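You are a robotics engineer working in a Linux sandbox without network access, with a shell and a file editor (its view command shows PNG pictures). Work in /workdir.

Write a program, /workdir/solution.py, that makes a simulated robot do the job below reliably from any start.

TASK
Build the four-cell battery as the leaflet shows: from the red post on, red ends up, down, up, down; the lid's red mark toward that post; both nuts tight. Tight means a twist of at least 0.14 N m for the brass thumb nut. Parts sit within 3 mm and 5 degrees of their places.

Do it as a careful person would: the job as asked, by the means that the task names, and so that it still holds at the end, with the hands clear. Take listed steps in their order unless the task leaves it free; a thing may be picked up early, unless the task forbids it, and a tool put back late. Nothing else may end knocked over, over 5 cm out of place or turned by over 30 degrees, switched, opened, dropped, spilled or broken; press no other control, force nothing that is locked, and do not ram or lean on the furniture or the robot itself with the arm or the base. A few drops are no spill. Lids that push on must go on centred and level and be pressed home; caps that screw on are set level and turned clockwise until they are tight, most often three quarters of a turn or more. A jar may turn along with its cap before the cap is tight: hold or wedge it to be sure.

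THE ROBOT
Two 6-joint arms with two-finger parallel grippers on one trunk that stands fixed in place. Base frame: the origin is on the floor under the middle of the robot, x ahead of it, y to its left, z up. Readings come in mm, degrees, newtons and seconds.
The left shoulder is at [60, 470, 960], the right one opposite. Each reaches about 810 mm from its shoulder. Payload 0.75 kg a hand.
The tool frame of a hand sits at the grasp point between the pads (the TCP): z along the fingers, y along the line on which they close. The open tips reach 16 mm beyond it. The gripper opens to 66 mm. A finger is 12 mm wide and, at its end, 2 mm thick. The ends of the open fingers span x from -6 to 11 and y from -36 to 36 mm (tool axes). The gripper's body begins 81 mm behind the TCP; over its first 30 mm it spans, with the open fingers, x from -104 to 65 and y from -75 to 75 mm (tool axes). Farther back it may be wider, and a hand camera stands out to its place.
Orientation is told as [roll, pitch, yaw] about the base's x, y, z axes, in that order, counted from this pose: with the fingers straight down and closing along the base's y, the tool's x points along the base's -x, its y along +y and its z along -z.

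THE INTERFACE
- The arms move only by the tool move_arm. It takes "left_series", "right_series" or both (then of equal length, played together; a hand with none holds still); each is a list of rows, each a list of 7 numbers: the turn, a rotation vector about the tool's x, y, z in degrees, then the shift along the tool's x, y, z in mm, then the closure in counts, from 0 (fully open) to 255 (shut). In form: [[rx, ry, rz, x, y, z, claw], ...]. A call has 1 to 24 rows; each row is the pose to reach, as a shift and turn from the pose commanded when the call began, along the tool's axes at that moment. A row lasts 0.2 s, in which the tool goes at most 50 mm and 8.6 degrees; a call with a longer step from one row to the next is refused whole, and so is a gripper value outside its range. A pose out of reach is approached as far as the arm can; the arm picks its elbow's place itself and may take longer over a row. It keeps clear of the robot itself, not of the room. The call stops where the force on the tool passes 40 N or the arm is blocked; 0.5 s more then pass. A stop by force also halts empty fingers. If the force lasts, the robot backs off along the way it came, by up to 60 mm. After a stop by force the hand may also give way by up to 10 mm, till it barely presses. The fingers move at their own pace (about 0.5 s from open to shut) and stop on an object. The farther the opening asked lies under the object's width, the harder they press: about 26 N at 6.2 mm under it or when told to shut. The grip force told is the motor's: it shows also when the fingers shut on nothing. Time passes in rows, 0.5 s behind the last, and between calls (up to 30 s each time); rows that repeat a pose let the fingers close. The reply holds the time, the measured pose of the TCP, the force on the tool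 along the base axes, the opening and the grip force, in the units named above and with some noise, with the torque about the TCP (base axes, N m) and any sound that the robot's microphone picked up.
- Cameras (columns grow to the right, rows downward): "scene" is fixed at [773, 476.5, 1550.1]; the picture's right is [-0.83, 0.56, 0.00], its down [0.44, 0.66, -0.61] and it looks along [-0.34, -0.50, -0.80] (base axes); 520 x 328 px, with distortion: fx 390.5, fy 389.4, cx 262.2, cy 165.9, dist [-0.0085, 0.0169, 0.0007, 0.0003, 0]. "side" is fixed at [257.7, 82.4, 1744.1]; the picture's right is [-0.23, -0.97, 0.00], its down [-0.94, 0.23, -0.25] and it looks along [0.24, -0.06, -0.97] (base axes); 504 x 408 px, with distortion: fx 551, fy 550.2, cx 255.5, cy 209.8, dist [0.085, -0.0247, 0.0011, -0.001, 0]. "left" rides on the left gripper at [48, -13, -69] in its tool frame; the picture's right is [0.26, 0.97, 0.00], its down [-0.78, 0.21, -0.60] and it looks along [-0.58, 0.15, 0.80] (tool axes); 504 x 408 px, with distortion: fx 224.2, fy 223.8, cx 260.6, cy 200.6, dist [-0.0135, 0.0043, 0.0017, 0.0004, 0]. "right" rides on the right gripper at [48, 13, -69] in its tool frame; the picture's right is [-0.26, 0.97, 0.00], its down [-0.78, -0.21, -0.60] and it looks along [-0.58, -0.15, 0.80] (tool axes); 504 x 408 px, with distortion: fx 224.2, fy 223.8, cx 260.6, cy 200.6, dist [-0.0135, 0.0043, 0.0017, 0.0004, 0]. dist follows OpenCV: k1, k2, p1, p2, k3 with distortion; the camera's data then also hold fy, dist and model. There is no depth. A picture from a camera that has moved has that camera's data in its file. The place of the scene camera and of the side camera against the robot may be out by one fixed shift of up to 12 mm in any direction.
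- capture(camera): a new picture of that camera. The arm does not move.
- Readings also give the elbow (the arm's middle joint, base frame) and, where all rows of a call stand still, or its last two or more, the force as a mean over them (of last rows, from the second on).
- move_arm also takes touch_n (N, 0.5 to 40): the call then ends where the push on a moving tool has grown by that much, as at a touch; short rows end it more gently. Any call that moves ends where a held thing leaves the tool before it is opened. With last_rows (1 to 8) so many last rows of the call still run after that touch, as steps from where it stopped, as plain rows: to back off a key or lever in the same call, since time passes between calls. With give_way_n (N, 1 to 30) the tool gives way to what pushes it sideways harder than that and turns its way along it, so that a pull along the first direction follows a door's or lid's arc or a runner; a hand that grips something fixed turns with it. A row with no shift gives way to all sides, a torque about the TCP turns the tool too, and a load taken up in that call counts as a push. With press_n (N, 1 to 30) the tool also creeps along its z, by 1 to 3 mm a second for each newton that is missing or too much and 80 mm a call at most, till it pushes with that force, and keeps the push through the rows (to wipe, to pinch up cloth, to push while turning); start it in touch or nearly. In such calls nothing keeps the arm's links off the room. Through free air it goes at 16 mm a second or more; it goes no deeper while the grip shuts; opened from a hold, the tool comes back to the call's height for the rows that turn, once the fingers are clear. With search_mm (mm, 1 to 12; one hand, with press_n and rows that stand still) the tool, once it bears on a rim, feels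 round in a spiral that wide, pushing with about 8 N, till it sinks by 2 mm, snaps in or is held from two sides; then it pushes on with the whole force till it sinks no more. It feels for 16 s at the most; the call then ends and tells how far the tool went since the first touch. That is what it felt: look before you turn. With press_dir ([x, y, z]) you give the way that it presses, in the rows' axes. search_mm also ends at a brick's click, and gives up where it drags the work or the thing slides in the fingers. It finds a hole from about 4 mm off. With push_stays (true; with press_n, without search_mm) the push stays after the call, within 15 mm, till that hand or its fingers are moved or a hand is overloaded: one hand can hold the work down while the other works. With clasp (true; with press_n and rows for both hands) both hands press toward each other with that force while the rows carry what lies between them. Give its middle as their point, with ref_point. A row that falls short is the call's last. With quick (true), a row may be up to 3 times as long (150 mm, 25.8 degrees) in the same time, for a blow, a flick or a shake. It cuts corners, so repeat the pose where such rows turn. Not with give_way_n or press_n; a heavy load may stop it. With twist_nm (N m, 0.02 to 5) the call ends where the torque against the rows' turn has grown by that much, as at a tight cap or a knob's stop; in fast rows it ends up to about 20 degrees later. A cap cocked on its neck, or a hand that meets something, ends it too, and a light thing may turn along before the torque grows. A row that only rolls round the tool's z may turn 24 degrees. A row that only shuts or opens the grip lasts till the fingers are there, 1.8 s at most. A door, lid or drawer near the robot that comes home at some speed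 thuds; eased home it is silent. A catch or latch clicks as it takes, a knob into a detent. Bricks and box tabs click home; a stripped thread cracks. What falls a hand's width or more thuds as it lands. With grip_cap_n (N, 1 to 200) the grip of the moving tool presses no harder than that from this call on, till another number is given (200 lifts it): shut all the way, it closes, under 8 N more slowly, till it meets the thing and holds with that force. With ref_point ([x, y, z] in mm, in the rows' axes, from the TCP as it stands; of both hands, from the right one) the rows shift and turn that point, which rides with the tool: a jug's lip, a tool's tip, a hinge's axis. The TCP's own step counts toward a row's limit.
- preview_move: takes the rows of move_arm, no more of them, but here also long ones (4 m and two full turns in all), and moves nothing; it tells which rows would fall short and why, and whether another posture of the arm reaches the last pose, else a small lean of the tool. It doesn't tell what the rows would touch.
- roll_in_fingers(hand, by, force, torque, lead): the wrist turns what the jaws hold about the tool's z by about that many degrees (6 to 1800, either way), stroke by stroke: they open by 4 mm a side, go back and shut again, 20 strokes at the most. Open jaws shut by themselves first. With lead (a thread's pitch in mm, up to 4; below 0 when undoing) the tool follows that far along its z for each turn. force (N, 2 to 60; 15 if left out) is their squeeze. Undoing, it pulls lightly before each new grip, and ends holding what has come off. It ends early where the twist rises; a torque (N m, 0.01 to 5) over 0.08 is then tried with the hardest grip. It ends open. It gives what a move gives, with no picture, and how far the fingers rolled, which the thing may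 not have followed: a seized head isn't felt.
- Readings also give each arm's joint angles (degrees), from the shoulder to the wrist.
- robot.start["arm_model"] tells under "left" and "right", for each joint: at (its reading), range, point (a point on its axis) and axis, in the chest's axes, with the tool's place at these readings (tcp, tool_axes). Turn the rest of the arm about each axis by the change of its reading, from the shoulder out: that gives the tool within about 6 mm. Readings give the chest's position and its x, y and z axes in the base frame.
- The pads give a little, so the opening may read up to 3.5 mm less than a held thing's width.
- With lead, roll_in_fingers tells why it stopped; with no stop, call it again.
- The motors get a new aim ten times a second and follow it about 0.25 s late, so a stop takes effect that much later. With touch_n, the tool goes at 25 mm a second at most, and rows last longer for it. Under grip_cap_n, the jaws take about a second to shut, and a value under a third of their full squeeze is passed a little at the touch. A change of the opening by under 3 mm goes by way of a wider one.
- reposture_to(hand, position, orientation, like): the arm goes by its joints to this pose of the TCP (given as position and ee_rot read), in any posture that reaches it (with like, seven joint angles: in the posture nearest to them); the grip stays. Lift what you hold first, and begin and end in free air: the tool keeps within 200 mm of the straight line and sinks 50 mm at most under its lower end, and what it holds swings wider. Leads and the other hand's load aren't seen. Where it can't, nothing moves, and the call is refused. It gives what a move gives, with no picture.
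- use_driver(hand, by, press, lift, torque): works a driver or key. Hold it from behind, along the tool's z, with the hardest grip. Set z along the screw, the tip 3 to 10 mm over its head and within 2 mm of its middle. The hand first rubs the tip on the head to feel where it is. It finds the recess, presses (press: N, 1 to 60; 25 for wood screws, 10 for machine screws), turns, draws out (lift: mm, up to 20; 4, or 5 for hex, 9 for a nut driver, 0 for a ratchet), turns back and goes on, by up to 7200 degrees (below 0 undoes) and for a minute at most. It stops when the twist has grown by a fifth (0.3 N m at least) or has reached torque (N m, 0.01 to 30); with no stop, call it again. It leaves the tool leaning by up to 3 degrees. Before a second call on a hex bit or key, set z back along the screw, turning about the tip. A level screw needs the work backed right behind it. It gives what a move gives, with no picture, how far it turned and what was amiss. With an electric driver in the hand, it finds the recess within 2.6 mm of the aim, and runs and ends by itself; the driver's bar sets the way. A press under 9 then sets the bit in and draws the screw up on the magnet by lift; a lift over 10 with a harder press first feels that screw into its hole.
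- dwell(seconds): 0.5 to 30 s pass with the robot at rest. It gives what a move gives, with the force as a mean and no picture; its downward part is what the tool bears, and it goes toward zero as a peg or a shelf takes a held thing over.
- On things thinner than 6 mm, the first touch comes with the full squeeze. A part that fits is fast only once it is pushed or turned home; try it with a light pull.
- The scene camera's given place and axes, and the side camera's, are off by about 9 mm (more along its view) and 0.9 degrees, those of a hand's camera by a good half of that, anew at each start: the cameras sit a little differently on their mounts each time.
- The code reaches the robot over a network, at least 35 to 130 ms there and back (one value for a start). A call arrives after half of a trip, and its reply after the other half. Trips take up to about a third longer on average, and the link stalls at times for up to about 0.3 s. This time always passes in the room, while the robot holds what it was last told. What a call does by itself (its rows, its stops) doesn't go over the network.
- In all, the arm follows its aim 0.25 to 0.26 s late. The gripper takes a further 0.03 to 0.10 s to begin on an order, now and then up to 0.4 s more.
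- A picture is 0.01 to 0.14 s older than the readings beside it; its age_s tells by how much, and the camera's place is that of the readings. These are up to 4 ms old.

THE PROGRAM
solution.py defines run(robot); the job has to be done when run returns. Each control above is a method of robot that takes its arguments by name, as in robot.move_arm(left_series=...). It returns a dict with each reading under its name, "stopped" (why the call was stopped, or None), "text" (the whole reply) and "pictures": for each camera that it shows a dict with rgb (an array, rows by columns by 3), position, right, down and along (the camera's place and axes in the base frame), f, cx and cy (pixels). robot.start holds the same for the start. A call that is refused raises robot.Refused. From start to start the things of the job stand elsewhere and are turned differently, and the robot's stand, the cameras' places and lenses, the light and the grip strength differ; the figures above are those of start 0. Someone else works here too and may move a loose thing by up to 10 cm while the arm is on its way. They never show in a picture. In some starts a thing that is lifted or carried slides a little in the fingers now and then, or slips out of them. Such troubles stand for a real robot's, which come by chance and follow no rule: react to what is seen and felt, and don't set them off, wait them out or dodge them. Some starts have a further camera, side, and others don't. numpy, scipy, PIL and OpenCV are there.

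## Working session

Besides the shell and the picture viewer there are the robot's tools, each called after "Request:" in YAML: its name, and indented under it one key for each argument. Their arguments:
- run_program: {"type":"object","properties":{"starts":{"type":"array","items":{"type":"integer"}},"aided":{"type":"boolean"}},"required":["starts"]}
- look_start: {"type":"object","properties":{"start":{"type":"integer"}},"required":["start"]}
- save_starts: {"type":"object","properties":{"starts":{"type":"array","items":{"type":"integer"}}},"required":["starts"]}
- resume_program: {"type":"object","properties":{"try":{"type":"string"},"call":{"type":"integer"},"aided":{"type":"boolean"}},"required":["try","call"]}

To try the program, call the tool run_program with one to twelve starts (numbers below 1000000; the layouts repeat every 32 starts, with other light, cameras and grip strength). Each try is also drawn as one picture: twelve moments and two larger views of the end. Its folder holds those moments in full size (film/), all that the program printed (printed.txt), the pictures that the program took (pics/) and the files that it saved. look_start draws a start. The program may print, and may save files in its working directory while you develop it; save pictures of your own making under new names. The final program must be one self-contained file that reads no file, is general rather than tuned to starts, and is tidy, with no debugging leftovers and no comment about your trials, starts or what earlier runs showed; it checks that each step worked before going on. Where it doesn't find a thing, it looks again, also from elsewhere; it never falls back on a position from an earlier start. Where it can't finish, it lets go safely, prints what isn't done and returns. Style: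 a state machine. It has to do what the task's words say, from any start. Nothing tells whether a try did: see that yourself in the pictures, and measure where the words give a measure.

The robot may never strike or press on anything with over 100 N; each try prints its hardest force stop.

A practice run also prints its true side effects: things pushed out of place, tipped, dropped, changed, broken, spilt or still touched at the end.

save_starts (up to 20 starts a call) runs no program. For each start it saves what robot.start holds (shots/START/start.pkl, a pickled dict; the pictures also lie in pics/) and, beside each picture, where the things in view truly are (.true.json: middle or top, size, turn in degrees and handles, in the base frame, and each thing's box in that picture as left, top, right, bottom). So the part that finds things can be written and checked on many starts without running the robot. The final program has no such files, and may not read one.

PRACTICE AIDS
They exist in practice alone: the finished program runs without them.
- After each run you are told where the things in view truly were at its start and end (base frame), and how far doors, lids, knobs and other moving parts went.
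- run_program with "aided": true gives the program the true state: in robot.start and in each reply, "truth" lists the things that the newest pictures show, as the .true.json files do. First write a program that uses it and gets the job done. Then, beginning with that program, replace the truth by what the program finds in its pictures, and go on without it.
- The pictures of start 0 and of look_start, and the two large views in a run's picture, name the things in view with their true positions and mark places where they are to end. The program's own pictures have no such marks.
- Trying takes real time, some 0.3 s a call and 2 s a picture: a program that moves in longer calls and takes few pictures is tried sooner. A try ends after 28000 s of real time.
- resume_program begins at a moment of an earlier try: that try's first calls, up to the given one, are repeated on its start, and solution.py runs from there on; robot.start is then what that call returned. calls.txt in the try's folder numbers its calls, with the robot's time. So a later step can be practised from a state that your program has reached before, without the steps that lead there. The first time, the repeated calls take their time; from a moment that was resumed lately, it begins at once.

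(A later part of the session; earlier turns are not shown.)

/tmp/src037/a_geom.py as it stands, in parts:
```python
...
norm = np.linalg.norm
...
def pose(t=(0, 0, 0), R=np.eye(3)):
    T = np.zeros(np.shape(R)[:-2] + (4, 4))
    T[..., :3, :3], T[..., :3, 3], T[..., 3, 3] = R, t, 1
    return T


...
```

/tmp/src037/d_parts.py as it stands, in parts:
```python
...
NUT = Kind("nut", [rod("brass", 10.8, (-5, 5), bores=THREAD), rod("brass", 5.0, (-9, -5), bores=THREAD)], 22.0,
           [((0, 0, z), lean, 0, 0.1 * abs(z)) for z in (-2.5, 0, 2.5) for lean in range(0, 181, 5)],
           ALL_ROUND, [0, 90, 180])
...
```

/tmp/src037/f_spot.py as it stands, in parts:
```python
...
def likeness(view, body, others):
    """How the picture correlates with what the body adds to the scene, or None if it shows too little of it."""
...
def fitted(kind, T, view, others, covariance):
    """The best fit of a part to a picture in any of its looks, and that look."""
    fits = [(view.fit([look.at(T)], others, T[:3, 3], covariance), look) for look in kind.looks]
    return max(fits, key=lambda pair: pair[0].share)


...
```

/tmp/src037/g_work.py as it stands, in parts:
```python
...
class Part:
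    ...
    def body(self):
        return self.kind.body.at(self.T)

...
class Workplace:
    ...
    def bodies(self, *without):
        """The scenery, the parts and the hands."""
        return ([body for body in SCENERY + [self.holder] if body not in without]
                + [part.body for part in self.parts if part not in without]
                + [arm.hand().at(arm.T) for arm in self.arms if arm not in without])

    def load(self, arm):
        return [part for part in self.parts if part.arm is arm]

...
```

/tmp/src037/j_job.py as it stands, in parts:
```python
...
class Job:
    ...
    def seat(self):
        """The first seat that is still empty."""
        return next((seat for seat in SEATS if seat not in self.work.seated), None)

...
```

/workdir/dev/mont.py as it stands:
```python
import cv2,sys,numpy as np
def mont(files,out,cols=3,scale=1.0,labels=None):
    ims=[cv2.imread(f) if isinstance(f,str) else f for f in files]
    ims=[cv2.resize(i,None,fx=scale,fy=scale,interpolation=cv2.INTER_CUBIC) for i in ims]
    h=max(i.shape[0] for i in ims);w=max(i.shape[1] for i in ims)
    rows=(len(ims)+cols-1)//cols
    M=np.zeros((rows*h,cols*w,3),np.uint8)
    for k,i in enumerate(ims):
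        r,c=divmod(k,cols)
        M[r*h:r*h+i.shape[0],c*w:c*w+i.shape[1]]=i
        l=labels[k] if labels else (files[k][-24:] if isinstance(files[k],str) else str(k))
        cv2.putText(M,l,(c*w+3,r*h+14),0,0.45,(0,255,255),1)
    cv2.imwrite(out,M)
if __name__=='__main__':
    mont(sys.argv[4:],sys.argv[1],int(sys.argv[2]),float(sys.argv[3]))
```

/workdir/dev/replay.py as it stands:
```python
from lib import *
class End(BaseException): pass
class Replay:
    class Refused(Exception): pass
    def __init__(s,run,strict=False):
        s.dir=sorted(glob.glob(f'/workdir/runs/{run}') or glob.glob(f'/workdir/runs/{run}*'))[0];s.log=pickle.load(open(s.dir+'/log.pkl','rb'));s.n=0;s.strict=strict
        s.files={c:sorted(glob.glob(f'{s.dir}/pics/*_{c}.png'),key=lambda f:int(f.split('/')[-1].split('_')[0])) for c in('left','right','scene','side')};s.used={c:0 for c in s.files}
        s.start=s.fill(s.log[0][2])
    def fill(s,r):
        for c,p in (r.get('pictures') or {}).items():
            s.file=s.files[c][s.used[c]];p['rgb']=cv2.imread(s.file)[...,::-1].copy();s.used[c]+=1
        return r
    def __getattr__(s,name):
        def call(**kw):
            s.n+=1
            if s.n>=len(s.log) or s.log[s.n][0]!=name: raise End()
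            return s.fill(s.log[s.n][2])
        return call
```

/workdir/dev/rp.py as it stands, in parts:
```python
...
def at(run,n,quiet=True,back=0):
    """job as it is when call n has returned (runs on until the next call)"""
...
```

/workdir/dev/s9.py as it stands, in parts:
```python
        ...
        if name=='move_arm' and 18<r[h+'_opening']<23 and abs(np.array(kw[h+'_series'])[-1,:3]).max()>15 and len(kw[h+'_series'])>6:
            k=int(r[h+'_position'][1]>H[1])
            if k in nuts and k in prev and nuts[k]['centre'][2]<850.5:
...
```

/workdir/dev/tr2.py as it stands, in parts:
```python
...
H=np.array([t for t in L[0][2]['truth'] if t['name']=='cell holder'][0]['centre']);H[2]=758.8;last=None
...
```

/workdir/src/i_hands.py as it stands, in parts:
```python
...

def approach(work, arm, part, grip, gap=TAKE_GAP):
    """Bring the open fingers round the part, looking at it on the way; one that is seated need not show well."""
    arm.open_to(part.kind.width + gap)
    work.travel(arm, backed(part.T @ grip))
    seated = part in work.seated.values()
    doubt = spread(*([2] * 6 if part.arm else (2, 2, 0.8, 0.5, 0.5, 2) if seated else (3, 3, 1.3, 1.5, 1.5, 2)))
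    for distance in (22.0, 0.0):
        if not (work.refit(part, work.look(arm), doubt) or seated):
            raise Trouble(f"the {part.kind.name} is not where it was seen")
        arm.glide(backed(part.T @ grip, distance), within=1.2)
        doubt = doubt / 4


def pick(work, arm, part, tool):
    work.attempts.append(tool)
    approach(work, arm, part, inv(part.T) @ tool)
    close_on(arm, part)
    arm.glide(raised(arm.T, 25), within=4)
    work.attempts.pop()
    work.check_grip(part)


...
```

View /workdir/runs/037_start102/film.png

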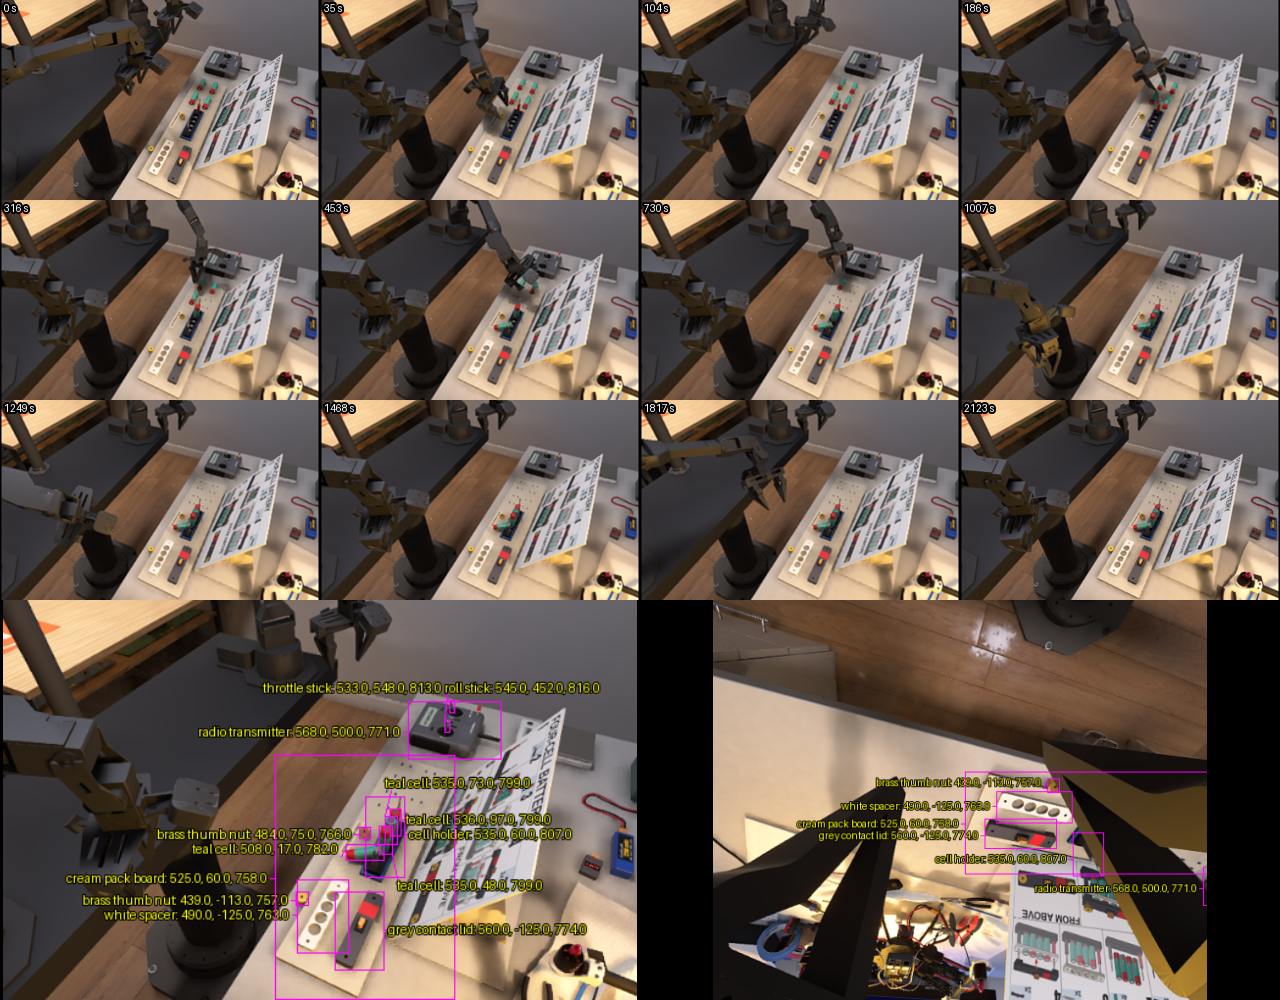

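```bash
cd /workdir; for k in 127 124 126 104 108 110; do echo "== $k"; grep -B2 -A0 '^!!' runs/037_start$k/out.txt | cut -c1-300; done
```

```text
== 127
#inspect c122 t369 cell 2 R126:0.72 -> c[-43 137 5]t93y-89m1.72 
#take c126 t390  pick right 33@-89 q49 R129:0.66 f0.60/2.6mm1d R134:0.74 f0.61/0.5mm0d 
!!c136 (cpu 38) take: the fingers closed to 24.6 mm, not on the cell
== 124
  LOWER [-1.1 -0.2 38.6 -0.2 0.1 -0.0] 21@-91 right q32 33 [-0.7 -0.3 31.2] 25 [0.4 0.4 24.9] 19 [-0.0 -0.2 17.1] 11 [1.8 0.8 10.6] 5 [2.3 1.0 10.8] RUB [-0.2 -0.1 11.3] 5 [2.2 1.1 10.4] RUB [1.1 -0.1 10.7] 5 [2.8 1.2 10.6] RUB [0.2 0.1 10.7] 5 [1.7 0.7 10.8] RUB [0.7 -0.3 10.8] 5 [1.7 0.9 10.4] RUB
  
!!c361 set_in: the spacer does not go in
--
#regrasp c365 t923  R367:0.59 f0.52/0.1mm1d 
#inspect c374 t964 spacer R377:0.76 
!!c377 -> s[-64 -209 4]t0y0m1.60 inspect: the spacer is not where it was seen
== 126
#inspect c531 t1290 nut on the black post R534:0.83 R537:0.48 -> n[-100 -44 2]t90y-171m1.29 
#take c537 t1308  
!!c537 take: no hand can take the nut as it lies
== 104
#inspect c278 t666 lid R283:0.62 -> l[25 -185 0]t0y-0m1.67 
#take c283 t687  pick right 15@-90 q88 R286:0.65 fNO 
!!c286 take: the lid is not where it was seen
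--
#recover c286 t696  
#inspect c287 t701 lid R290:0.73 
!!c290 -> l[25 -185 0]t0y-0m1.67 inspect: the lid is not where it was seen
--
#carry c354 t880  
#set_in c354 t880  
!!c355 set_in: the left arm was stopped: stopped in row 18 (left hand): the held thing left the tool; the commanded pose is now the measured one
--
#recover c355 t885  
#inspect c359 t895 nut on the red post R362:0.87 R364:0.65 
!!c364 -> n[-1 81 123]t0y-47m1.67 inspect: the nut is not where it was seen
--
#inspect c366 t918 nut on the red post L369:0.67 L371:0.54 -> n[-13 96 12]t46y-112m1.54 
#take c371 t933  pick left 20@117 q61 L374:0.64 fNO 
!!c374 take: the nut is not where it was seen
--
#screw_down c413 t1044  stroke right 125 40 R418:0.84 f0.61/1.1mm0d R420:0.84 f0.62/0.2mm0d 125 124 124 124 125 124 124 124 124 125 R485:0.69 f0.57/1.3mm0d R488:0.85 f0.64/1.4mm0d R490:0.88 f0.58/0.1mm0d 124 124 124 124 125 124 124 102S 33 1S 34 1S R563:0.84 f0.59/1.0mm1d 
#inspect c563 t1425 nut on the black post R567:0.90 R569:0.72 
!!c569 -> n[-94 -226 2]t90y-0m1.34 inspect: the nut is not where it was seen
== 108
#inspect c45 t153 cell 1 R48:0.89 -> s[-94 -63 2]t12y167m1.59 
#take c48 t170  
!!c48 take: no hand can take the spacer as it lies
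--
#book c222 t612  holder [-0.5 -0.8 0.0]
#inspect c222 t612 cell 4 R227:0.78 R229:0.59 
!!c229 -> n[-21 -135 11]t90y32m1.15 inspect: the nut is not where it was seen
== 110
#carry c303 t747  
#set_in c303 t747  
!!c304 set_in: the right arm was stopped: stopped in row 9 (right hand): the held thing left the tool; the commanded pose is now the measured one
--
#carry c571 t1464  
#set_in c571 t1464  
!!c572 set_in: the right arm was stopped: stopped in row 8 (right hand): the held thing left the tool; the commanded pose is now the measured one
```

```bash
cd /workdir; cut -c1-420 runs/037_start102/out.txt | head -n 28; cd dev; cat tr2.py; cat k3.py; python3 tr2.py 037_start102 120 200 'teal cell' | tail -30
```

```text
#find_bench c0 t0  
#calibrate c3 t6  L5:0.62 L8:0.82 L12:0.80 L13:0.84 R17:0.77 R21:0.80 R24:0.79 R25:0.81 (cpu 25) 
#survey c27 t85  L30:0.75 R35:0.73 R38:0.87 R41:0.93 c[15 137 10]t94y-88m1.82 l[26 -184 0]t0y0m1.69 c[-45 135 10]t90y-90m1.65 s[-45 -185 4]t0y-0m1.62 c[16 240 10]t90y-89m1.60 c[-45 240 10]t90y-89m1.54 n[-52 15 9]t0y-177m1.61 n[-96 -173 0]t0y-174m1.34 
#inspect c41 t142 cell 1 L45:0.61 -> c[15 135 10]t90y-89m1.82 
#take c45 t165  pick left 0@1 q57 L48:0.88 f0.52/2.0mm2d L53:0.90 f0.49/0.4mm0d L57:0.89 f0.57/1.9mm2d 
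#carry c57 t203  L60:0.83 f0.68/0.3mm2d R63:0.71 f0.80/0.6mm2d R65:0.64 f0.79/0.1mm0d R73:0.75 f0.75/1.8mm2d 
#carry c73 t233  
#set_in c73 t233  R77:0.69 f0.68/0.2mm0d L78:0.68 f0.64/2.1mm2d R80:0.70 f0.69/1.4mm1d L81:0.58 f0.88/1.3mm1d 
  LOWER [0.2 -0.3 15.4 -0.3 -0.0 0.3] 50@-127 right q43 9 [1.1 0.6 11.6] 6 [0.3 0.9 5.0] 1 [0.6 0.2 0.9]
  R94:0.72 f0.76/0.7mm1d L95:0.72 f0.96/0.9mm1d sit [0.0 -0.0 -0.1 0.0 0.5 -0.0] 
#book c95 t272  holder [0.0 -0.0 -0.0]
#inspect c95 t272 cell 2 L98:0.82 -> c[-45 135 10]t90y-90m1.86 
#take c98 t287  pick left 10@-90 q66 L101:0.63 f0.60/1.0mm1d L103:0.62 f0.57/0.4mm0d L108:0.59 f0.75/0.5mm0d (cpu 25) 
#carry c108 t331  
!!c109 carry: the left arm was stopped: stopped in row 23 (left hand): the held thing left the tool; the commanded pose is now the measured one

#recover c109 t337  
#survey c112 t346  L116:0.84 R121:0.69 L124:0.78 R127:0.99 L130:0.55 R133:0.72 L136:0.89 (cpu 35) l[25 -184 0]t0y0m1.74 c[-45 240 10]t90y-89m1.73 c[19 242 8]t92y-88m1.69 s[-45 -185 4]t0y0m1.68 n[-51 15 9]t0y-20m1.67 n[-96 -174 0]t0y73m1.47 
#inspect c136 t439 cell 2 L138:0.58 -> c[15 240 10]t90y-89m1.75 
#take c138 t452  pick left 5@-89 q70 L141:0.89 f0.61/1.1mm1d L146:0.85 f0.66/0.2mm0d L151:0.88 f0.74/0.9mm2d 
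#carry c151 t499  L154:0.50 f0.84/2.1mm3d R157:0.56 f0.88/1.4mm2d R162:0.56 f0.80/0.4mm0d R175:0.57 f0.68/1.1mm1d 
#carry c175 t545  
#set_in c175 t545  R180:0.59 f0.61/1.0mm0d L181:0.72 f0.91/2.3mm2d R184:0.61 f0.64/1.0mm1d L185:0.71 f0.85/1.3mm2d 
  LOWER [-0.7 -1.2 14.2 -0.4 0.2 -0.1] 41@-120 right q40 8 [0.2 -0.3 10.1] 4 [1.0 0.5 6.4] 1 [1.2 0.6 4.3] -1 [0.8 0.5 1.0]
  R198:0.60 f0.88/1.8mm2d L199:0.70 f0.86/2.1mm1d sit [-0.3 0.3 -0.5 -0.2 -0.5 0.0] 
#book c199 t590  holder [0.1 0.2 -0.0]
#survey c199 t590  L204:0.87 R209:0.63 R212:0.81 R215:0.00 R217:0.68 R219:1.00 L223:0.64 (cpu 36) s[-45 -185 4]t0y0m1.77 c[-45 240 10]t90y-89m1.73 l[26 -184 0]t0y0m1.61 n[-51 15 9]t0y-174m1.75 n[-96 -173 0]t0y-147m1.63 
from lib import *
L=pickle.load(open(f'/workdir/runs/{sys.argv[1]}/log.pkl','rb'))
H=np.array([t for t in L[0][2]['truth'] if t['name']=='cell holder'][0]['centre']);H[2]=758.8;last=None
for n in range(int(sys.argv[2]),min(len(L),int(sys.argv[3]))):
    name,kw,r=L[n]
    s=' '.join(f"{x['name'].split()[-1]}{(np.array(x['centre'])-H).round().astype(int).tolist()}y{x['yaw']:.0f}t{x['tilt']}" for x in r.get('truth') or [] if any(k in x['name'] for k in sys.argv[4:]))
    h='left' if 'left_series' in kw or kw.get('camera')=='left' else 'right'
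    if s!=last: print(n,name[:3],h[0],r.get(h+'_opening'),s,(r.get('stopped') or '')[:50])
    last=s
"""k3.py RUN:n[:x,y,z,size] ...: the picture of call n, cropped about a bench point, with model edges"""
from rp import *
ims=[];labels=[];k0=Workplace.look;last={}
def look(self,arm,afresh=False):
    v=k0(self,arm,afresh);last['v']=v;last['n']=self.robot.n;return v
Workplace.look=look
for a in sys.argv[1:]:
    p=a.split(':');R,job=until(p[0],int(p[1]));v=last['v'];W=job.work
    c=list(map(float,p[2].split(','))) if len(p)>2 else None
    s=float(os.environ.get('W',600))/(c[3] if c else 504)
    tg=[b for b in W.bodies(*W.arms) if any(x.edges for x in b.solids)]
    if os.environ.get('CH'):
        for x in CHOCKS.solids: x.edges=True
        tg=[CHOCKS]
    e=None if os.environ.get('RAW') else v.edges(tg,[b for b in W.bodies() if b not in tg and not any(b.solids is t.solids for t in tg)])
    ims.append(overlay(v,e,s=s,crop=(v.project(np.array(c[:3])),c[3],c[3]*.75) if c else None));labels.append(f'{p[0][4:]} {last["n"]}')
mont(ims,'/workdir/pics/a.png',min(int(os.environ.get('C',2)),len(ims)),1,labels)
120 mov r 65.9 cell[-45, 240, 10]y0t90 cell[-25, -41, 24]y78t115 cell[15, 240, 10]y0t90 cell[1, 37, 40]y-36t0 
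149 mov l 20.0 cell[-45, 240, 10]y0t90 cell[-25, -41, 24]y79t115 cell[16, 240, 11]y-25t90 cell[1, 37, 40]y-36t0 
150 mov l 20.0 cell[-45, 240, 10]y0t90 cell[-25, -41, 24]y79t115 cell[16, 241, 32]y-47t90 cell[1, 37, 40]y-36t0 
152 mov l 20.0 cell[-45, 240, 10]y0t90 cell[-25, -41, 24]y79t115 cell[-50, -129, 121]y-26t137 cell[1, 37, 40]y-36t0 
153 mov l 20.0 cell[-45, 240, 10]y0t90 cell[-25, -41, 24]y79t115 cell[-49, -130, 80]y-26t137 cell[1, 37, 40]y-36t0 
161 mov r 32.9 cell[-45, 240, 10]y0t90 cell[-25, -41, 24]y79t115 cell[-50, -130, 80]y-26t137 cell[1, 37, 40]y-36t0 
168 mov r 20.0 cell[-45, 240, 10]y0t90 cell[-25, -41, 24]y79t115 cell[-50, -131, 80]y-26t137 cell[1, 37, 40]y-36t0 
169 mov l 28.1 cell[-45, 240, 10]y0t90 cell[-25, -41, 24]y79t115 cell[-50, -131, 81]y-26t137 cell[1, 37, 40]y-36t0 
172 mov l 28.1 cell[-45, 240, 10]y0t90 cell[-25, -41, 24]y79t115 cell[-49, -131, 81]y-26t138 cell[1, 37, 40]y-36t0 
173 mov l 28.1 cell[-45, 240, 10]y0t90 cell[-25, -41, 24]y79t115 cell[-49, -130, 81]y-27t138 cell[1, 37, 40]y-36t0 
176 mov r 20.0 cell[-45, 240, 10]y0t90 cell[-25, -41, 24]y79t115 cell[-17, -19, 109]y-1t177 cell[1, 37, 40]y-36t0 
177 mov l 65.9 cell[-45, 240, 10]y0t90 cell[-25, -41, 24]y79t115 cell[-17, -19, 110]y-1t177 cell[1, 37, 40]y-36t0 
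178 mov l 65.9 cell[-45, 240, 10]y0t90 cell[-25, -41, 24]y79t115 cell[-16, -18, 111]y-1t178 cell[1, 37, 40]y-36t0 
182 mov r 20.0 cell[-45, 240, 10]y0t90 cell[-25, -41, 24]y79t115 cell[-1, 10, 56]y-2t179 cell[1, 37, 40]y-36t0 
183 mov r 20.0 cell[-45, 240, 10]y0t90 cell[-25, -41, 24]y79t115 cell[1, 13, 60]y-2t179 cell[1, 37, 40]y-36t0 
186 mov r 20.0 cell[-45, 240, 10]y0t90 cell[-25, -41, 24]y79t115 cell[0, 13, 53]y-1t179 cell[1, 37, 40]y-36t0 
187 mov r 20.0 cell[-45, 240, 10]y0t90 cell[-25, -41, 24]y79t115 cell[1, 11, 51]y-2t179 cell[1, 37, 40]y-36t0 
188 mov r 20.0 cell[-45, 240, 10]y0t90 cell[-25, -41, 24]y80t115 cell[0, 11, 55]y-2t179 cell[1, 37, 40]y-36t0 
189 mov r 20.0 cell[-45, 240, 10]y0t90 cell[-25, -41, 24]y81t114 cell[0, 12, 50]y-2t179 cell[1, 37, 40]y-36t0 
190 mov r 20.0 cell[-45, 240, 10]y0t90 cell[-26, -41, 24]y81t114 cell[1, 13, 47]y-2t179 cell[1, 37, 40]y-36t0 
191 mov r 20.0 cell[-45, 240, 10]y0t90 cell[-26, -41, 24]y81t114 cell[1, 13, 45]y-2t179 cell[1, 37, 40]y-36t0 
192 mov r 20.0 cell[-45, 240, 10]y0t90 cell[-26, -41, 24]y82t114 cell[1, 13, 41]y-2t179 cell[1, 37, 40]y-36t0 
193 mov r 28.1 cell[-45, 240, 10]y0t90 cell[-26, -41, 24]y82t114 cell[0, 13, 40]y-2t180 cell[1, 37, 40]y-36t0 
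```

```bash
cd /workdir/dev; cat > s10.py <<'E'
from lib import *
import glob
for f in sorted(glob.glob('/workdir/runs/03[2-7]*/log.pkl')):
    L=pickle.load(open(f,'rb'))
    if not L[0][2].get('truth'): continue
    try: H=np.array([t for t in L[0][2]['truth'] if t['name']=='cell holder'][0]['centre']);H[2]=758.8
    except Exception: continue
    op={'left':66,'right':66}
    for n,(name,kw,r) in enumerate(L):
        if 'left the tool' in (r.get('stopped') or ''):
            h='left' if 'left_series' in kw else 'right'
            if kw[h+'_series'][-1][6]==255:
                def near(m,p):
                    T=L[m][2].get('truth') or []
                    return [(x['name'].split()[-1],(np.array(x['centre'])-H).round().astype(int).tolist(),round(x['yaw']),x['tilt']) for x in T if x['name'].split()[-1] in('cell','nut','lid','spacer') ]
                a=near(n-1,0);m=min(n+14,len(L)-1);b=near(m,0)
                print(f.split('/')[-2],n,h,'op',op[h],'at',(np.array(r[h+'_position'])-H).round(),[x for x in b if not any(x[0]==y[0] and norm(np.subtract(x[1],y[1]))<4 for y in a+near(0,0))])
        for h in op: op[h]=r.get(h+'_opening',op[h])
E
python3 s10.py; cd ..; sed -n '/#inspect c122/,/#book/p' runs/037_start127/out.txt | cut -c1-300 | head; cd dev; python3 tr2.py 037_start127 125 150 'teal cell'
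```

```text
033_start12 759 left op 21.1 at [-52.  60.  49.] [('nut', [-30, 63, 8], -95, 14)]
033_start8 106 left op 19.8 at [-54. 120.  66.] [('cell', [-45, 127, 11], -180, 90)]
033_start8 188 left op 19.8 at [-29. 204.  80.] [('cell', [17, 248, 15], 161, 90)]
034_start10 357 right op 30.8 at [ -17. -179.  148.] [('spacer', [-54, -213, 4], 106, 0), ('nut', [301, -190, 188], -90, 0)]
035_start37 70 left op 19.8 at [-21. 137.  68.] [('cell', [5, 134, 14], 0, 90)]
035_start45 792 right op 20.7 at [ -4.  54. 115.] []
035_start45 915 right op 20.2 at [  4.  48. 114.] []
037_start102 109 left op 20.0 at [-54. -91.  94.] [('cell', [-25, -41, 24], 78, 115)]
037_start104 355 left op 21.0 at [-11.  74. 142.] [('nut', [-12, 95, 9], -47, 45)]
037_start110 304 right op 31.0 at [  26. -180.   90.] [('lid', [41, -205, 15], 81, 0)]
037_start110 572 right op 20.5 at [  89. -227.  118.] [('nut', [77, -212, 1], 178, 90)]
#inspect c122 t369 cell 2 R126:0.72 -> c[-43 137 5]t93y-89m1.72 
#take c126 t390  pick right 33@-89 q49 R129:0.66 f0.60/2.6mm1d R134:0.74 f0.61/0.5mm0d 
!!c136 (cpu 38) take: the fingers closed to 24.6 mm, not on the cell

#recover c136 t434  
#inspect c141 t447 cell 2 R144:0.65 -> c[-45 135 10]t90y-90m1.72 
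#take c144 t457  pick left 35@90 q53 L148:0.68 f0.73/0.9mm0d L154:0.67 f0.66/0.3mm0d L158:0.63 f0.70/2.4mm1d 
#carry c158 t499  L161:0.75 f0.98/1.8mm2d R164:0.39 f0.69/2.5mm2d R167:0.41 f0.62/0.3mm0d R176:0.48 f0.62/0.6mm1d 
#carry c176 t535  
#set_in c176 t535  R180:0.84 f0.75/0.2mm0d L181:0.82 f0.40/1.6mm1d R183:0.88 f0.71/0.4mm0d L184:0.81 f0.81/1.2mm1d 
125 mov r 65.9 cell[-45, 240, 10]y0t90 cell[-45, 135, 10]y0t90 cell[15, 240, 10]y0t90 cell[0, 37, 40]y38t0 
```

```bash
cd /workdir; grep -n -B12 -A14 '!!c361' runs/037_start124/out.txt | cut -c1-700; cd dev; python3 tr2.py 037_start124 300 385 'spacer' | cut -c1-120 | awk 'NR%3==0'
```

```text
35-  R267:0.60 f0.97/1.5mm1d L268:0.79 f0.61/1.7mm1d sit [-0.5 0.1 -0.6 0.1 -0.3 0.0] 
36-#book c268 t697  holder [-0.2 -0.4 0.1]
37-#inspect c268 t697 spacer R273:0.52 -> s[-45 -185 4]t0y0m1.60 
38-#take c273 t715  pick right 30@-90 q103 R276:0.65 f0.71/8.2mm1d R278:0.63 f0.74/0.1mm0d R283:0.60 f0.62/0.6mm0d 
39-#carry c283 t737  
40-#set_in c283 t737  R287:0.94 f0.48/0.7mm1d L288:0.84 f0.44/0.5mm0d R292:0.76 f0.40/0.4mm0d L293:0.90 f0.44/0.6mm0d 
41-  LOWER [0.7 0.2 40.2 0.2 -0.1 -0.2] 30@-92 right q50 34 [1.2 0.8 35.9] 30 [0.6 0.1 29.9] 24 [0.5 0.4 25.8] 20 [0.3 0.2 20.4] 14 [0.3 0.6 15.7] 10 [2.1 2.0 15.2] RUB [1.0 -0.5 15.8] 10 [1.2 1.2 15.3] RUB [2.4 0.9 15.6] 10 [2.5 1.6 15.2] RUB [0.8 0.5 15.3] 9 [1.8 1.5 15.5] RUB [-0.1 -0.3 15.4] 9 [1.3 1.2 15.2] RUB [0.3 -0.6 15.3] 9 [1.0 0.6 15.1] RUB [0.9 0.4 15.5] 10 [0.5 2.2 15.8]
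42-  R314:0.66 f0.43/0.2mm1d L315:0.91 f0.47/0.1mm0d R317:0.82 f0.43/0.6mm1d L318:0.90 f0.42/0.6mm0d 
43-  LOWER [1.4 0.5 41.2 0.1 -0.0 0.1] 29@-92 right q48 35 [-0.4 -0.8 30.4] 24 [-1.0 -1.1 22.2] 16 [-0.4 -0.2 16.7] 11 [0.1 1.1 15.5] RUB [-0.4 -0.5 15.5] 10 [0.2 0.6 15.5] RUB [0.1 0.4 15.3] 9 [0.4 1.1 15.2] RUB [0.8 1.2 15.2] 9 [1.3 1.1 13.5] 8 [1.5 1.2 12.3] RUB [-0.6 -0.0 13.0] 7 [0.4 0.7 12.3] RUB [0.3 -0.9 12.3] 6 [1.4 1.0 12.6] RUB [1.5 -0.1 12.3] 6 [2.8 1.9 11.4]
44-  R338:0.73 fNO L339:0.85 f0.42/0.4mm6d R341:0.73 f0.44/0.9mm2d L342:0.83 f0.39/0.8mm0d 
45-  LOWER [-1.1 -0.2 38.6 -0.2 0.1 -0.0] 21@-91 right q32 33 [-0.7 -0.3 31.2] 25 [0.4 0.4 24.9] 19 [-0.0 -0.2 17.1] 11 [1.8 0.8 10.6] 5 [2.3 1.0 10.8] RUB [-0.2 -0.1 11.3] 5 [2.2 1.1 10.4] RUB [1.1 -0.1 10.7] 5 [2.8 1.2 10.6] RUB [0.2 0.1 10.7] 5 [1.7 0.7 10.8] RUB [0.7 -0.3 10.8] 5 [1.7 0.9 10.4] RUB [1.7 0.4 10.8] 5 [2.0 1.0 10.4] RUB [0.3 -0.8 10.5] 4 [1.4 0.4 10.3]
46-  
47:!!c361 set_in: the spacer does not go in
48-
49-#recover c361 t913  R365:0.89 
50-#carry c365 t923  
51-#regrasp c365 t923  R367:0.59 f0.52/0.1mm1d 
52-#inspect c374 t964 spacer R377:0.76 
53-!!c377 -> s[-64 -209 4]t0y0m1.60 inspect: the spacer is not where it was seen
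54-
55-#recover c377 t971  
56-#survey c378 t978  L381:0.83 R385:0.82 l[26 -184 0]t0y0m1.66 s[-64 -233 4]t0y0m1.62 n[-112 -215 0]t0y-3m1.41 n[-99 126 2]t90y180m1.30 
57-#inspect c385 t1002 spacer R387:0.96 -> s[-64 -234 4]t0y0m1.62 
58-#take c387 t1013  pick right 30@90 q79 R390:0.99 f0.95/0.4mm0d R392:0.00 f0.88/0.8mm0d R397:0.00 f0.69/1.5mm1d 
59-#carry c397 t1035  
60-#set_in c397 t1035  R401:0.84 f0.75/0.0mm0d L402:0.78 f0.74/0.5mm1d R404:0.87 f0.74/0.5mm0d L405:0.79 f0.76/0.1mm0d 
61-  LOWER [-0.8 0.2 40.6 -0.1 -0.0 -0.0] 30@-91 right q51 35 [-0.5 0.0 35.2] 29 [0.3 -0.8 29.9] 24 [0.2 0.5 24.9] 19 [-0.1 0.5 19.0] 13 [0.1 0.6 11.6] 6 [0.5 0.6 7.2] 1 [0.4 0.7 1.8]
302 mov r 30.7 spacer[1, -24, 79]y-90t1 
306 mov r 30.7 spacer[1, -24, 79]y-90t1 
309 mov r 30.7 spacer[0, -26, 79]y-90t1 
312 mov r 30.7 spacer[0, -23, 79]y-90t1 
319 mov r 30.7 spacer[1, -24, 105]y-90t0 
322 mov r 30.7 spacer[-1, -25, 81]y-90t0 
325 mov r 30.7 spacer[0, -24, 79]y-90t1 
328 mov r 30.7 spacer[1, -24, 79]y-90t1 
331 mov r 30.7 spacer[-1, -25, 75]y-90t5 
334 mov r 30.7 spacer[1, -24, 74]y-90t6 
337 mov r 30.7 spacer[2, -22, 99]y-90t8 
344 mov r 30.7 spacer[-1, -25, 95]y-90t1 
347 mov r 30.7 spacer[2, -23, 71]y-91t9 
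351 mov r 30.7 spacer[1, -24, 71]y-90t9 
354 mov r 30.7 spacer[2, -23, 71]y-90t9 
357 mov r 30.7 spacer[2, -24, 71]y-90t9 
360 mov r 30.7 spacer[2, -24, 70]y-90t10 
364 mov r 30.7 spacer[2, -23, 117]y-91t10 
368 mov r 30.7 spacer[-63, -233, 9]y-90t1 
```

```bash
cd /workdir/dev; export OMP_NUM_THREADS=1; python3 tr2.py 037_start124 260 292 'spacer' | cut -c1-120; cat rp.py; (SRC=/tmp/src037 timeout 500 python3 k3.py 037_start124:276 037_start124:278 037_start124:283 037_start124:287 037_start124:288 037_start127:134 2>&1 | tail -5)
```

```text
260 mov r 19.7 spacer[-45, -185, 4]y-90t0 
275 mov r 43.7 spacer[-51, -215, 4]y-90t0 
281 mov r 30.7 spacer[-51, -215, 4]y-89t0 
282 mov r 30.7 spacer[-51, -214, 28]y-89t1 
283 cap r None spacer[-52, -214, 28]y-89t1 
284 mov r 30.7 spacer[1, -44, 118]y-90t0 
285 mov l 65.8 spacer[2, -43, 121]y-90t0 
289 mov r 30.7 spacer[2, -26, 107]y-90t0 
290 mov r 30.7 spacer[-1, -29, 105]y-90t0 
291 mov r 30.7 spacer[0, -27, 106]y-90t0 
"""replay helpers from checkpoints"""
from replay import *
import lib,builtins;pr=builtins.print
for f in ('recorder','z0'): exec(open(f'/workdir/dev/{f}.py').read(),lib.__dict__)
def at(run,n,quiet=True,back=0):
    """job as it is when call n has returned (runs on until the next call)"""
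    R=Replay(run);C=pickle.load(open(R.dir+'/cps.pkl','rb'));ks=sorted(k for k in C if k<n-back)
    if quiet: lib.print=lambda *a,**k:None
    if ks:
        k=ks[-1]
        for e in R.log[1:k+1]:
            for c in (e[2].get('pictures') or {}): R.used[c]+=1
        R.n=k;job=lib.thaw(R,C[k][1]);st=getattr(job,C[k][0])
    else: job=Job(R);st=job.find_bench
    R.log=R.log[:n+1];fb=Job.find_bench
    def once(self): Job.find_bench=fb;return st
    Job.find_bench=once
    return R,job
def until(run,n):
    R,job=at(run,n)
    try: job.run()
    except End: pass
    return R,job
def names(W):
    N={id(b):n for n,b in dict(table=TABLE,board=BOARD,chocks=CHOCKS,leaflet=LEAFLET,tx=TRANSMITTER,holder=W.holder).items()}
    return N
def closest(W,arm,k=4):
    out=[];mine=[('hand',arm.hand().at(arm.T))]+[('held',p.body) for p in W.load(arm)]
    obs=[(n,b) for n,b in dict(table=TABLE,board=BOARD,chocks=CHOCKS,leaflet=LEAFLET,tx=TRANSMITTER,holder=W.holder,other=W.other(arm).hand().at(W.other(arm).T)).items()]+[(p.kind.name+str(p.place.round()),p.body) for p in W.parts if p.arm is not arm]
    for n,b in mine:
        for i,s in enumerate(b.solids):
            A=Cluster([Body([s]).at(b.T)])
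            for m,o in obs:
                if A.clearance(np.eye(4),Cluster([o]),15)<15:
                    for j,t in enumerate(o.solids): out.append((round(float(A.clearance(np.eye(4),Cluster([Body([t]).at(o.T)]),15)),1),f'{n}{i}',f'{m}:{j}'))
    return sorted(out)[:k]
```

View /workdir/pics/a.png

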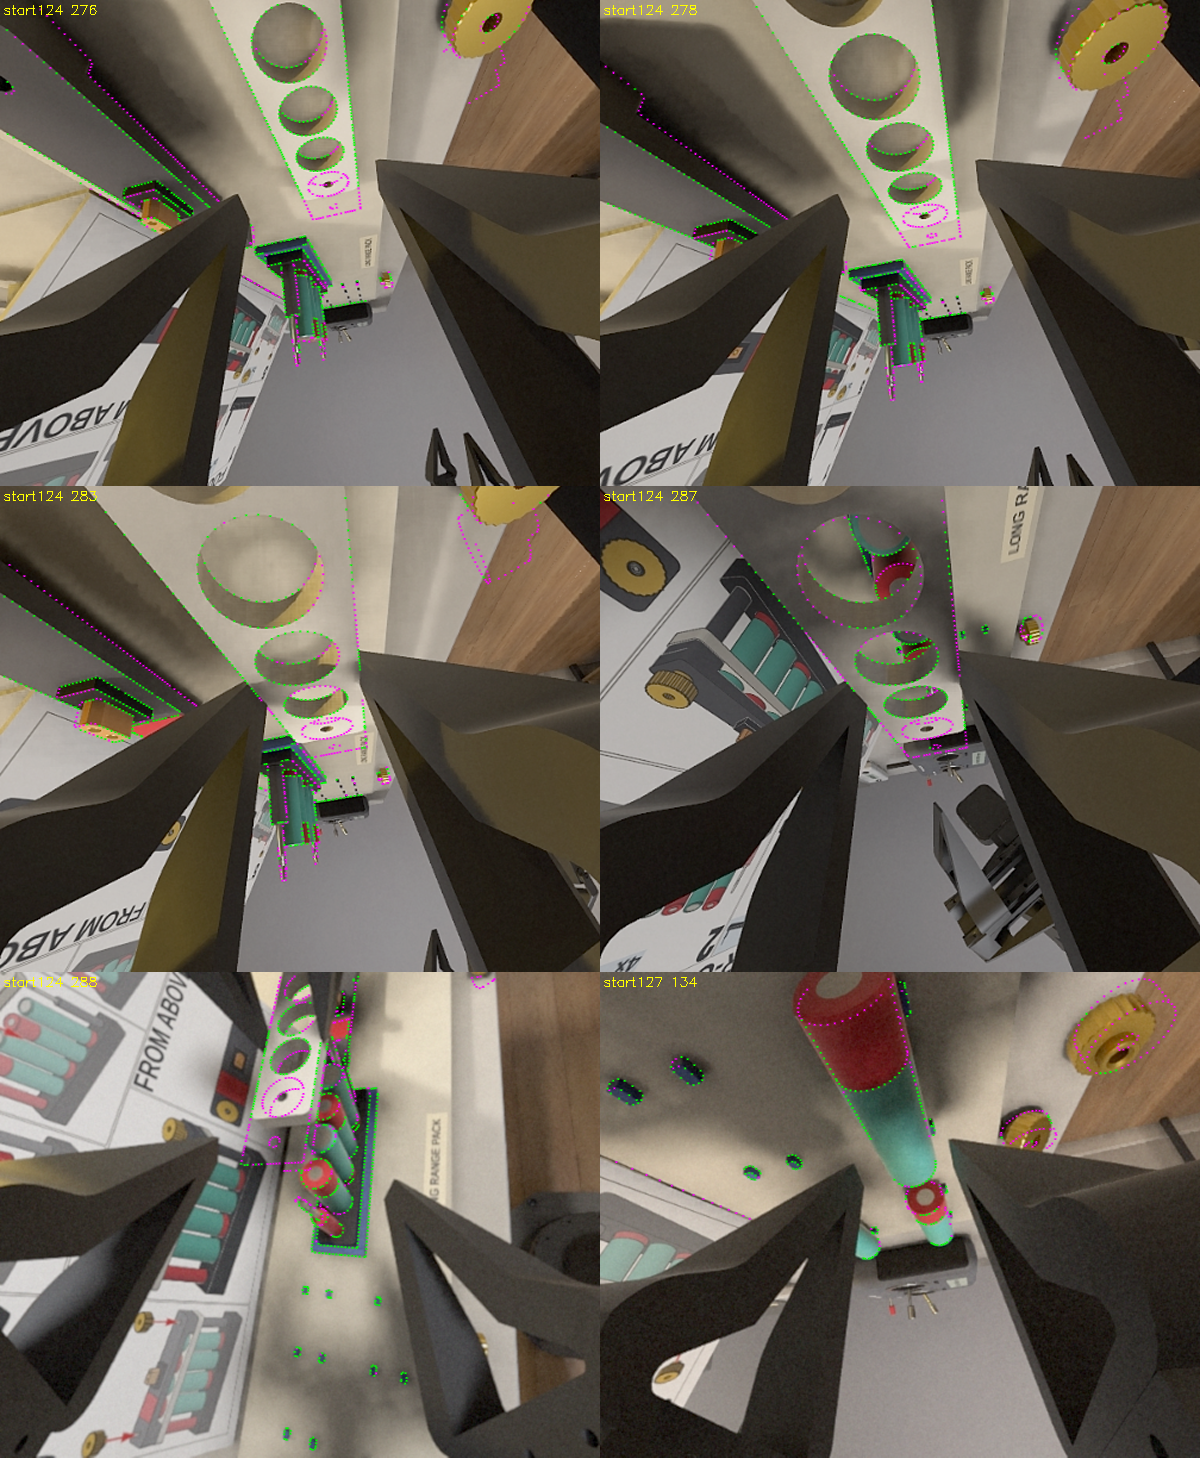

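```bash
cd /workdir/dev; export OMP_NUM_THREADS=1; cat replay.py; cat lib.py | head -40; cat ed.py; cat > a1.py <<'E'
"""scores of lengthwise alternatives at each refit"""
from rp import *
out=[];r0=Workplace.refit
def refit(self,part,view,cov,least=.35):
    if part.kind is not NUT:
        who=sys._getframe(1).f_code.co_name;who2=sys._getframe(2).f_code.co_name
        if who=='approach' or who2=='check_grip':
            ax=part.T[:3,2 if part.kind.round else 1];B=self.bodies(part);row=[]
            for s in (0,-12,12,-24.5,24.5,-37,37):
                T=pose(s*ax)@part.T;f=fitted(part.kind,T,view,B,cov+np.outer(np.r_[ax,0,0,0],np.r_[ax,0,0,0])*(9 if s else 0))[0];d=(f.move@T)[:3,3]-part.place
                like=likeness(view,part.kind.body.at(f.move@T),self.bodies(part,*self.arms))
                row.append((s,f.count,f.total,float(d@ax),float(norm(d-ax*(d@ax))),like))
            out.append((run,self.robot.n,part.kind.name,who,bool(part.arm),row))
    return r0(self,part,view,cov,least)
Workplace.refit=refit
for run in sys.argv[2:]:
    C=pickle.load(open(f'/workdir/runs/{run}/cps.pkl','rb'));ks=sorted(C)
    for a,b in zip(ks,ks[1:]):
        if C[a][0]=='inspect' and b-a>12:
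            R,job=at(run,a+1)
            if job.seat.kind is NUT or job.seat.name in('cell 1','cell 3'): continue
            R=Replay(run);R2,job=at(run,a+1);R2.log=R.log[:b]
            try: job.run()
            except End: pass
            except Exception as e: pr(run,a,repr(e))
            pickle.dump(out,open(sys.argv[1],'wb'))
E
(SRC=/tmp/src037 nohup python3 a1.py /tmp/alias1.pkl 037_start124 037_start104 037_start108 037_start127 037_start118 037_start117 037_start112 037_start116 > /tmp/a1.txt 2>&1 &); sleep 45; cat /tmp/a1.txt; ls -la /tmp/alias1.pkl
```

```text
from lib import *
class End(BaseException): pass
class Replay:
    class Refused(Exception): pass
    def __init__(s,run,strict=False):
        s.dir=sorted(glob.glob(f'/workdir/runs/{run}') or glob.glob(f'/workdir/runs/{run}*'))[0];s.log=pickle.load(open(s.dir+'/log.pkl','rb'));s.n=0;s.strict=strict
        s.files={c:sorted(glob.glob(f'{s.dir}/pics/*_{c}.png'),key=lambda f:int(f.split('/')[-1].split('_')[0])) for c in('left','right','scene','side')};s.used={c:0 for c in s.files}
        s.start=s.fill(s.log[0][2])
    def fill(s,r):
        for c,p in (r.get('pictures') or {}).items():
            s.file=s.files[c][s.used[c]];p['rgb']=cv2.imread(s.file)[...,::-1].copy();s.used[c]+=1
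        return r
    def __getattr__(s,name):
        def call(**kw):
            s.n+=1
            if s.n>=len(s.log) or s.log[s.n][0]!=name: raise End()
            return s.fill(s.log[s.n][2])
        return call
import sys,glob,pickle,json,time,os
sys.path.insert(0,'/workdir/dev')
from mont import mont
for f in sorted(glob.glob(os.environ.get('SRC','/workdir/src')+'/*.py')):
    exec(compile(open(f).read(),f,'exec'))
np.set_printoptions(precision=2,suppress=True,linewidth=170)
def overlay(view,edges=None,s=2,gamma=.7,crop=None,reach=2.0):
    im=cv2.resize((255*(view.rgb/255)**gamma).astype(np.uint8)[...,::-1],None,fx=s,fy=s,interpolation=cv2.INTER_CUBIC)
    for e in (edges if isinstance(edges,list) else [edges]):
      if e is not None and len(e):
        o,q=view.match(e,reach)
        for (u,v),oo,qq in zip(e.uv,o,q):
            cv2.circle(im,(int((u+.5)*s*16-8),int((v+.5)*s*16-8)),12 if s>1.2 else 7,(0,255,0) if abs(oo)<1 and qq>.2 else (255,0,255),-1,cv2.LINE_AA,4)
    if crop is not None:
        c,w,h=crop;x0=int(np.clip(c[0]-w/2,0,view.size[0]-w));y0=int(np.clip(c[1]-h/2,0,view.size[1]-h))
        im=im[int(y0*s):int((y0+h)*s),int(x0*s):int((x0+w)*s)]
    return im
def render(view,bodies):
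    u,v=np.meshgrid(np.arange(view.size[0]),np.arange(view.size[1]))
    d,c,o=view.trace(bodies,np.c_[u.ravel(),v.ravel()].astype(float))
    return c.reshape(view.size[1],view.size[0],3).astype(np.uint8)[...,::-1].copy()
def oldpics(run):
    return [e for e in pickle.load(open(f'/workdir/runs/{run}/log.pkl','rb')) if e['kind']=='pic']
def rpy(r): return Rotation.from_euler('xyz',r,degrees=True).as_matrix()@DOWN
def loadpic(f):
    p=json.load(open(f[:-4]+'.json'));p['rgb']=cv2.imread(f)[...,::-1].copy();return p
def runpics(run,cam):
    return [loadpic(f) for f in sorted(glob.glob(f'/workdir/runs/{run}/pics/*_{cam}.png'))]
def sub(f,a,b,n=1):
    f='/workdir/src/'+f if '/' not in f else f
    s=open(f).read();assert s.count(a)>=1,(f,a);open(f,'w').write(s.replace(a,b) if n==0 else s.replace(a,b,n))
def between(f,a,b,new):
    f='/workdir/src/'+f if '/' not in f else f
    s=open(f).read();i=s.index(a);j=s.index(b,i) if b else len(s);open(f,'w').write(s[:i]+new+s[j:])ls: cannot access '/tmp/alias1.pkl': No such file or directory
```

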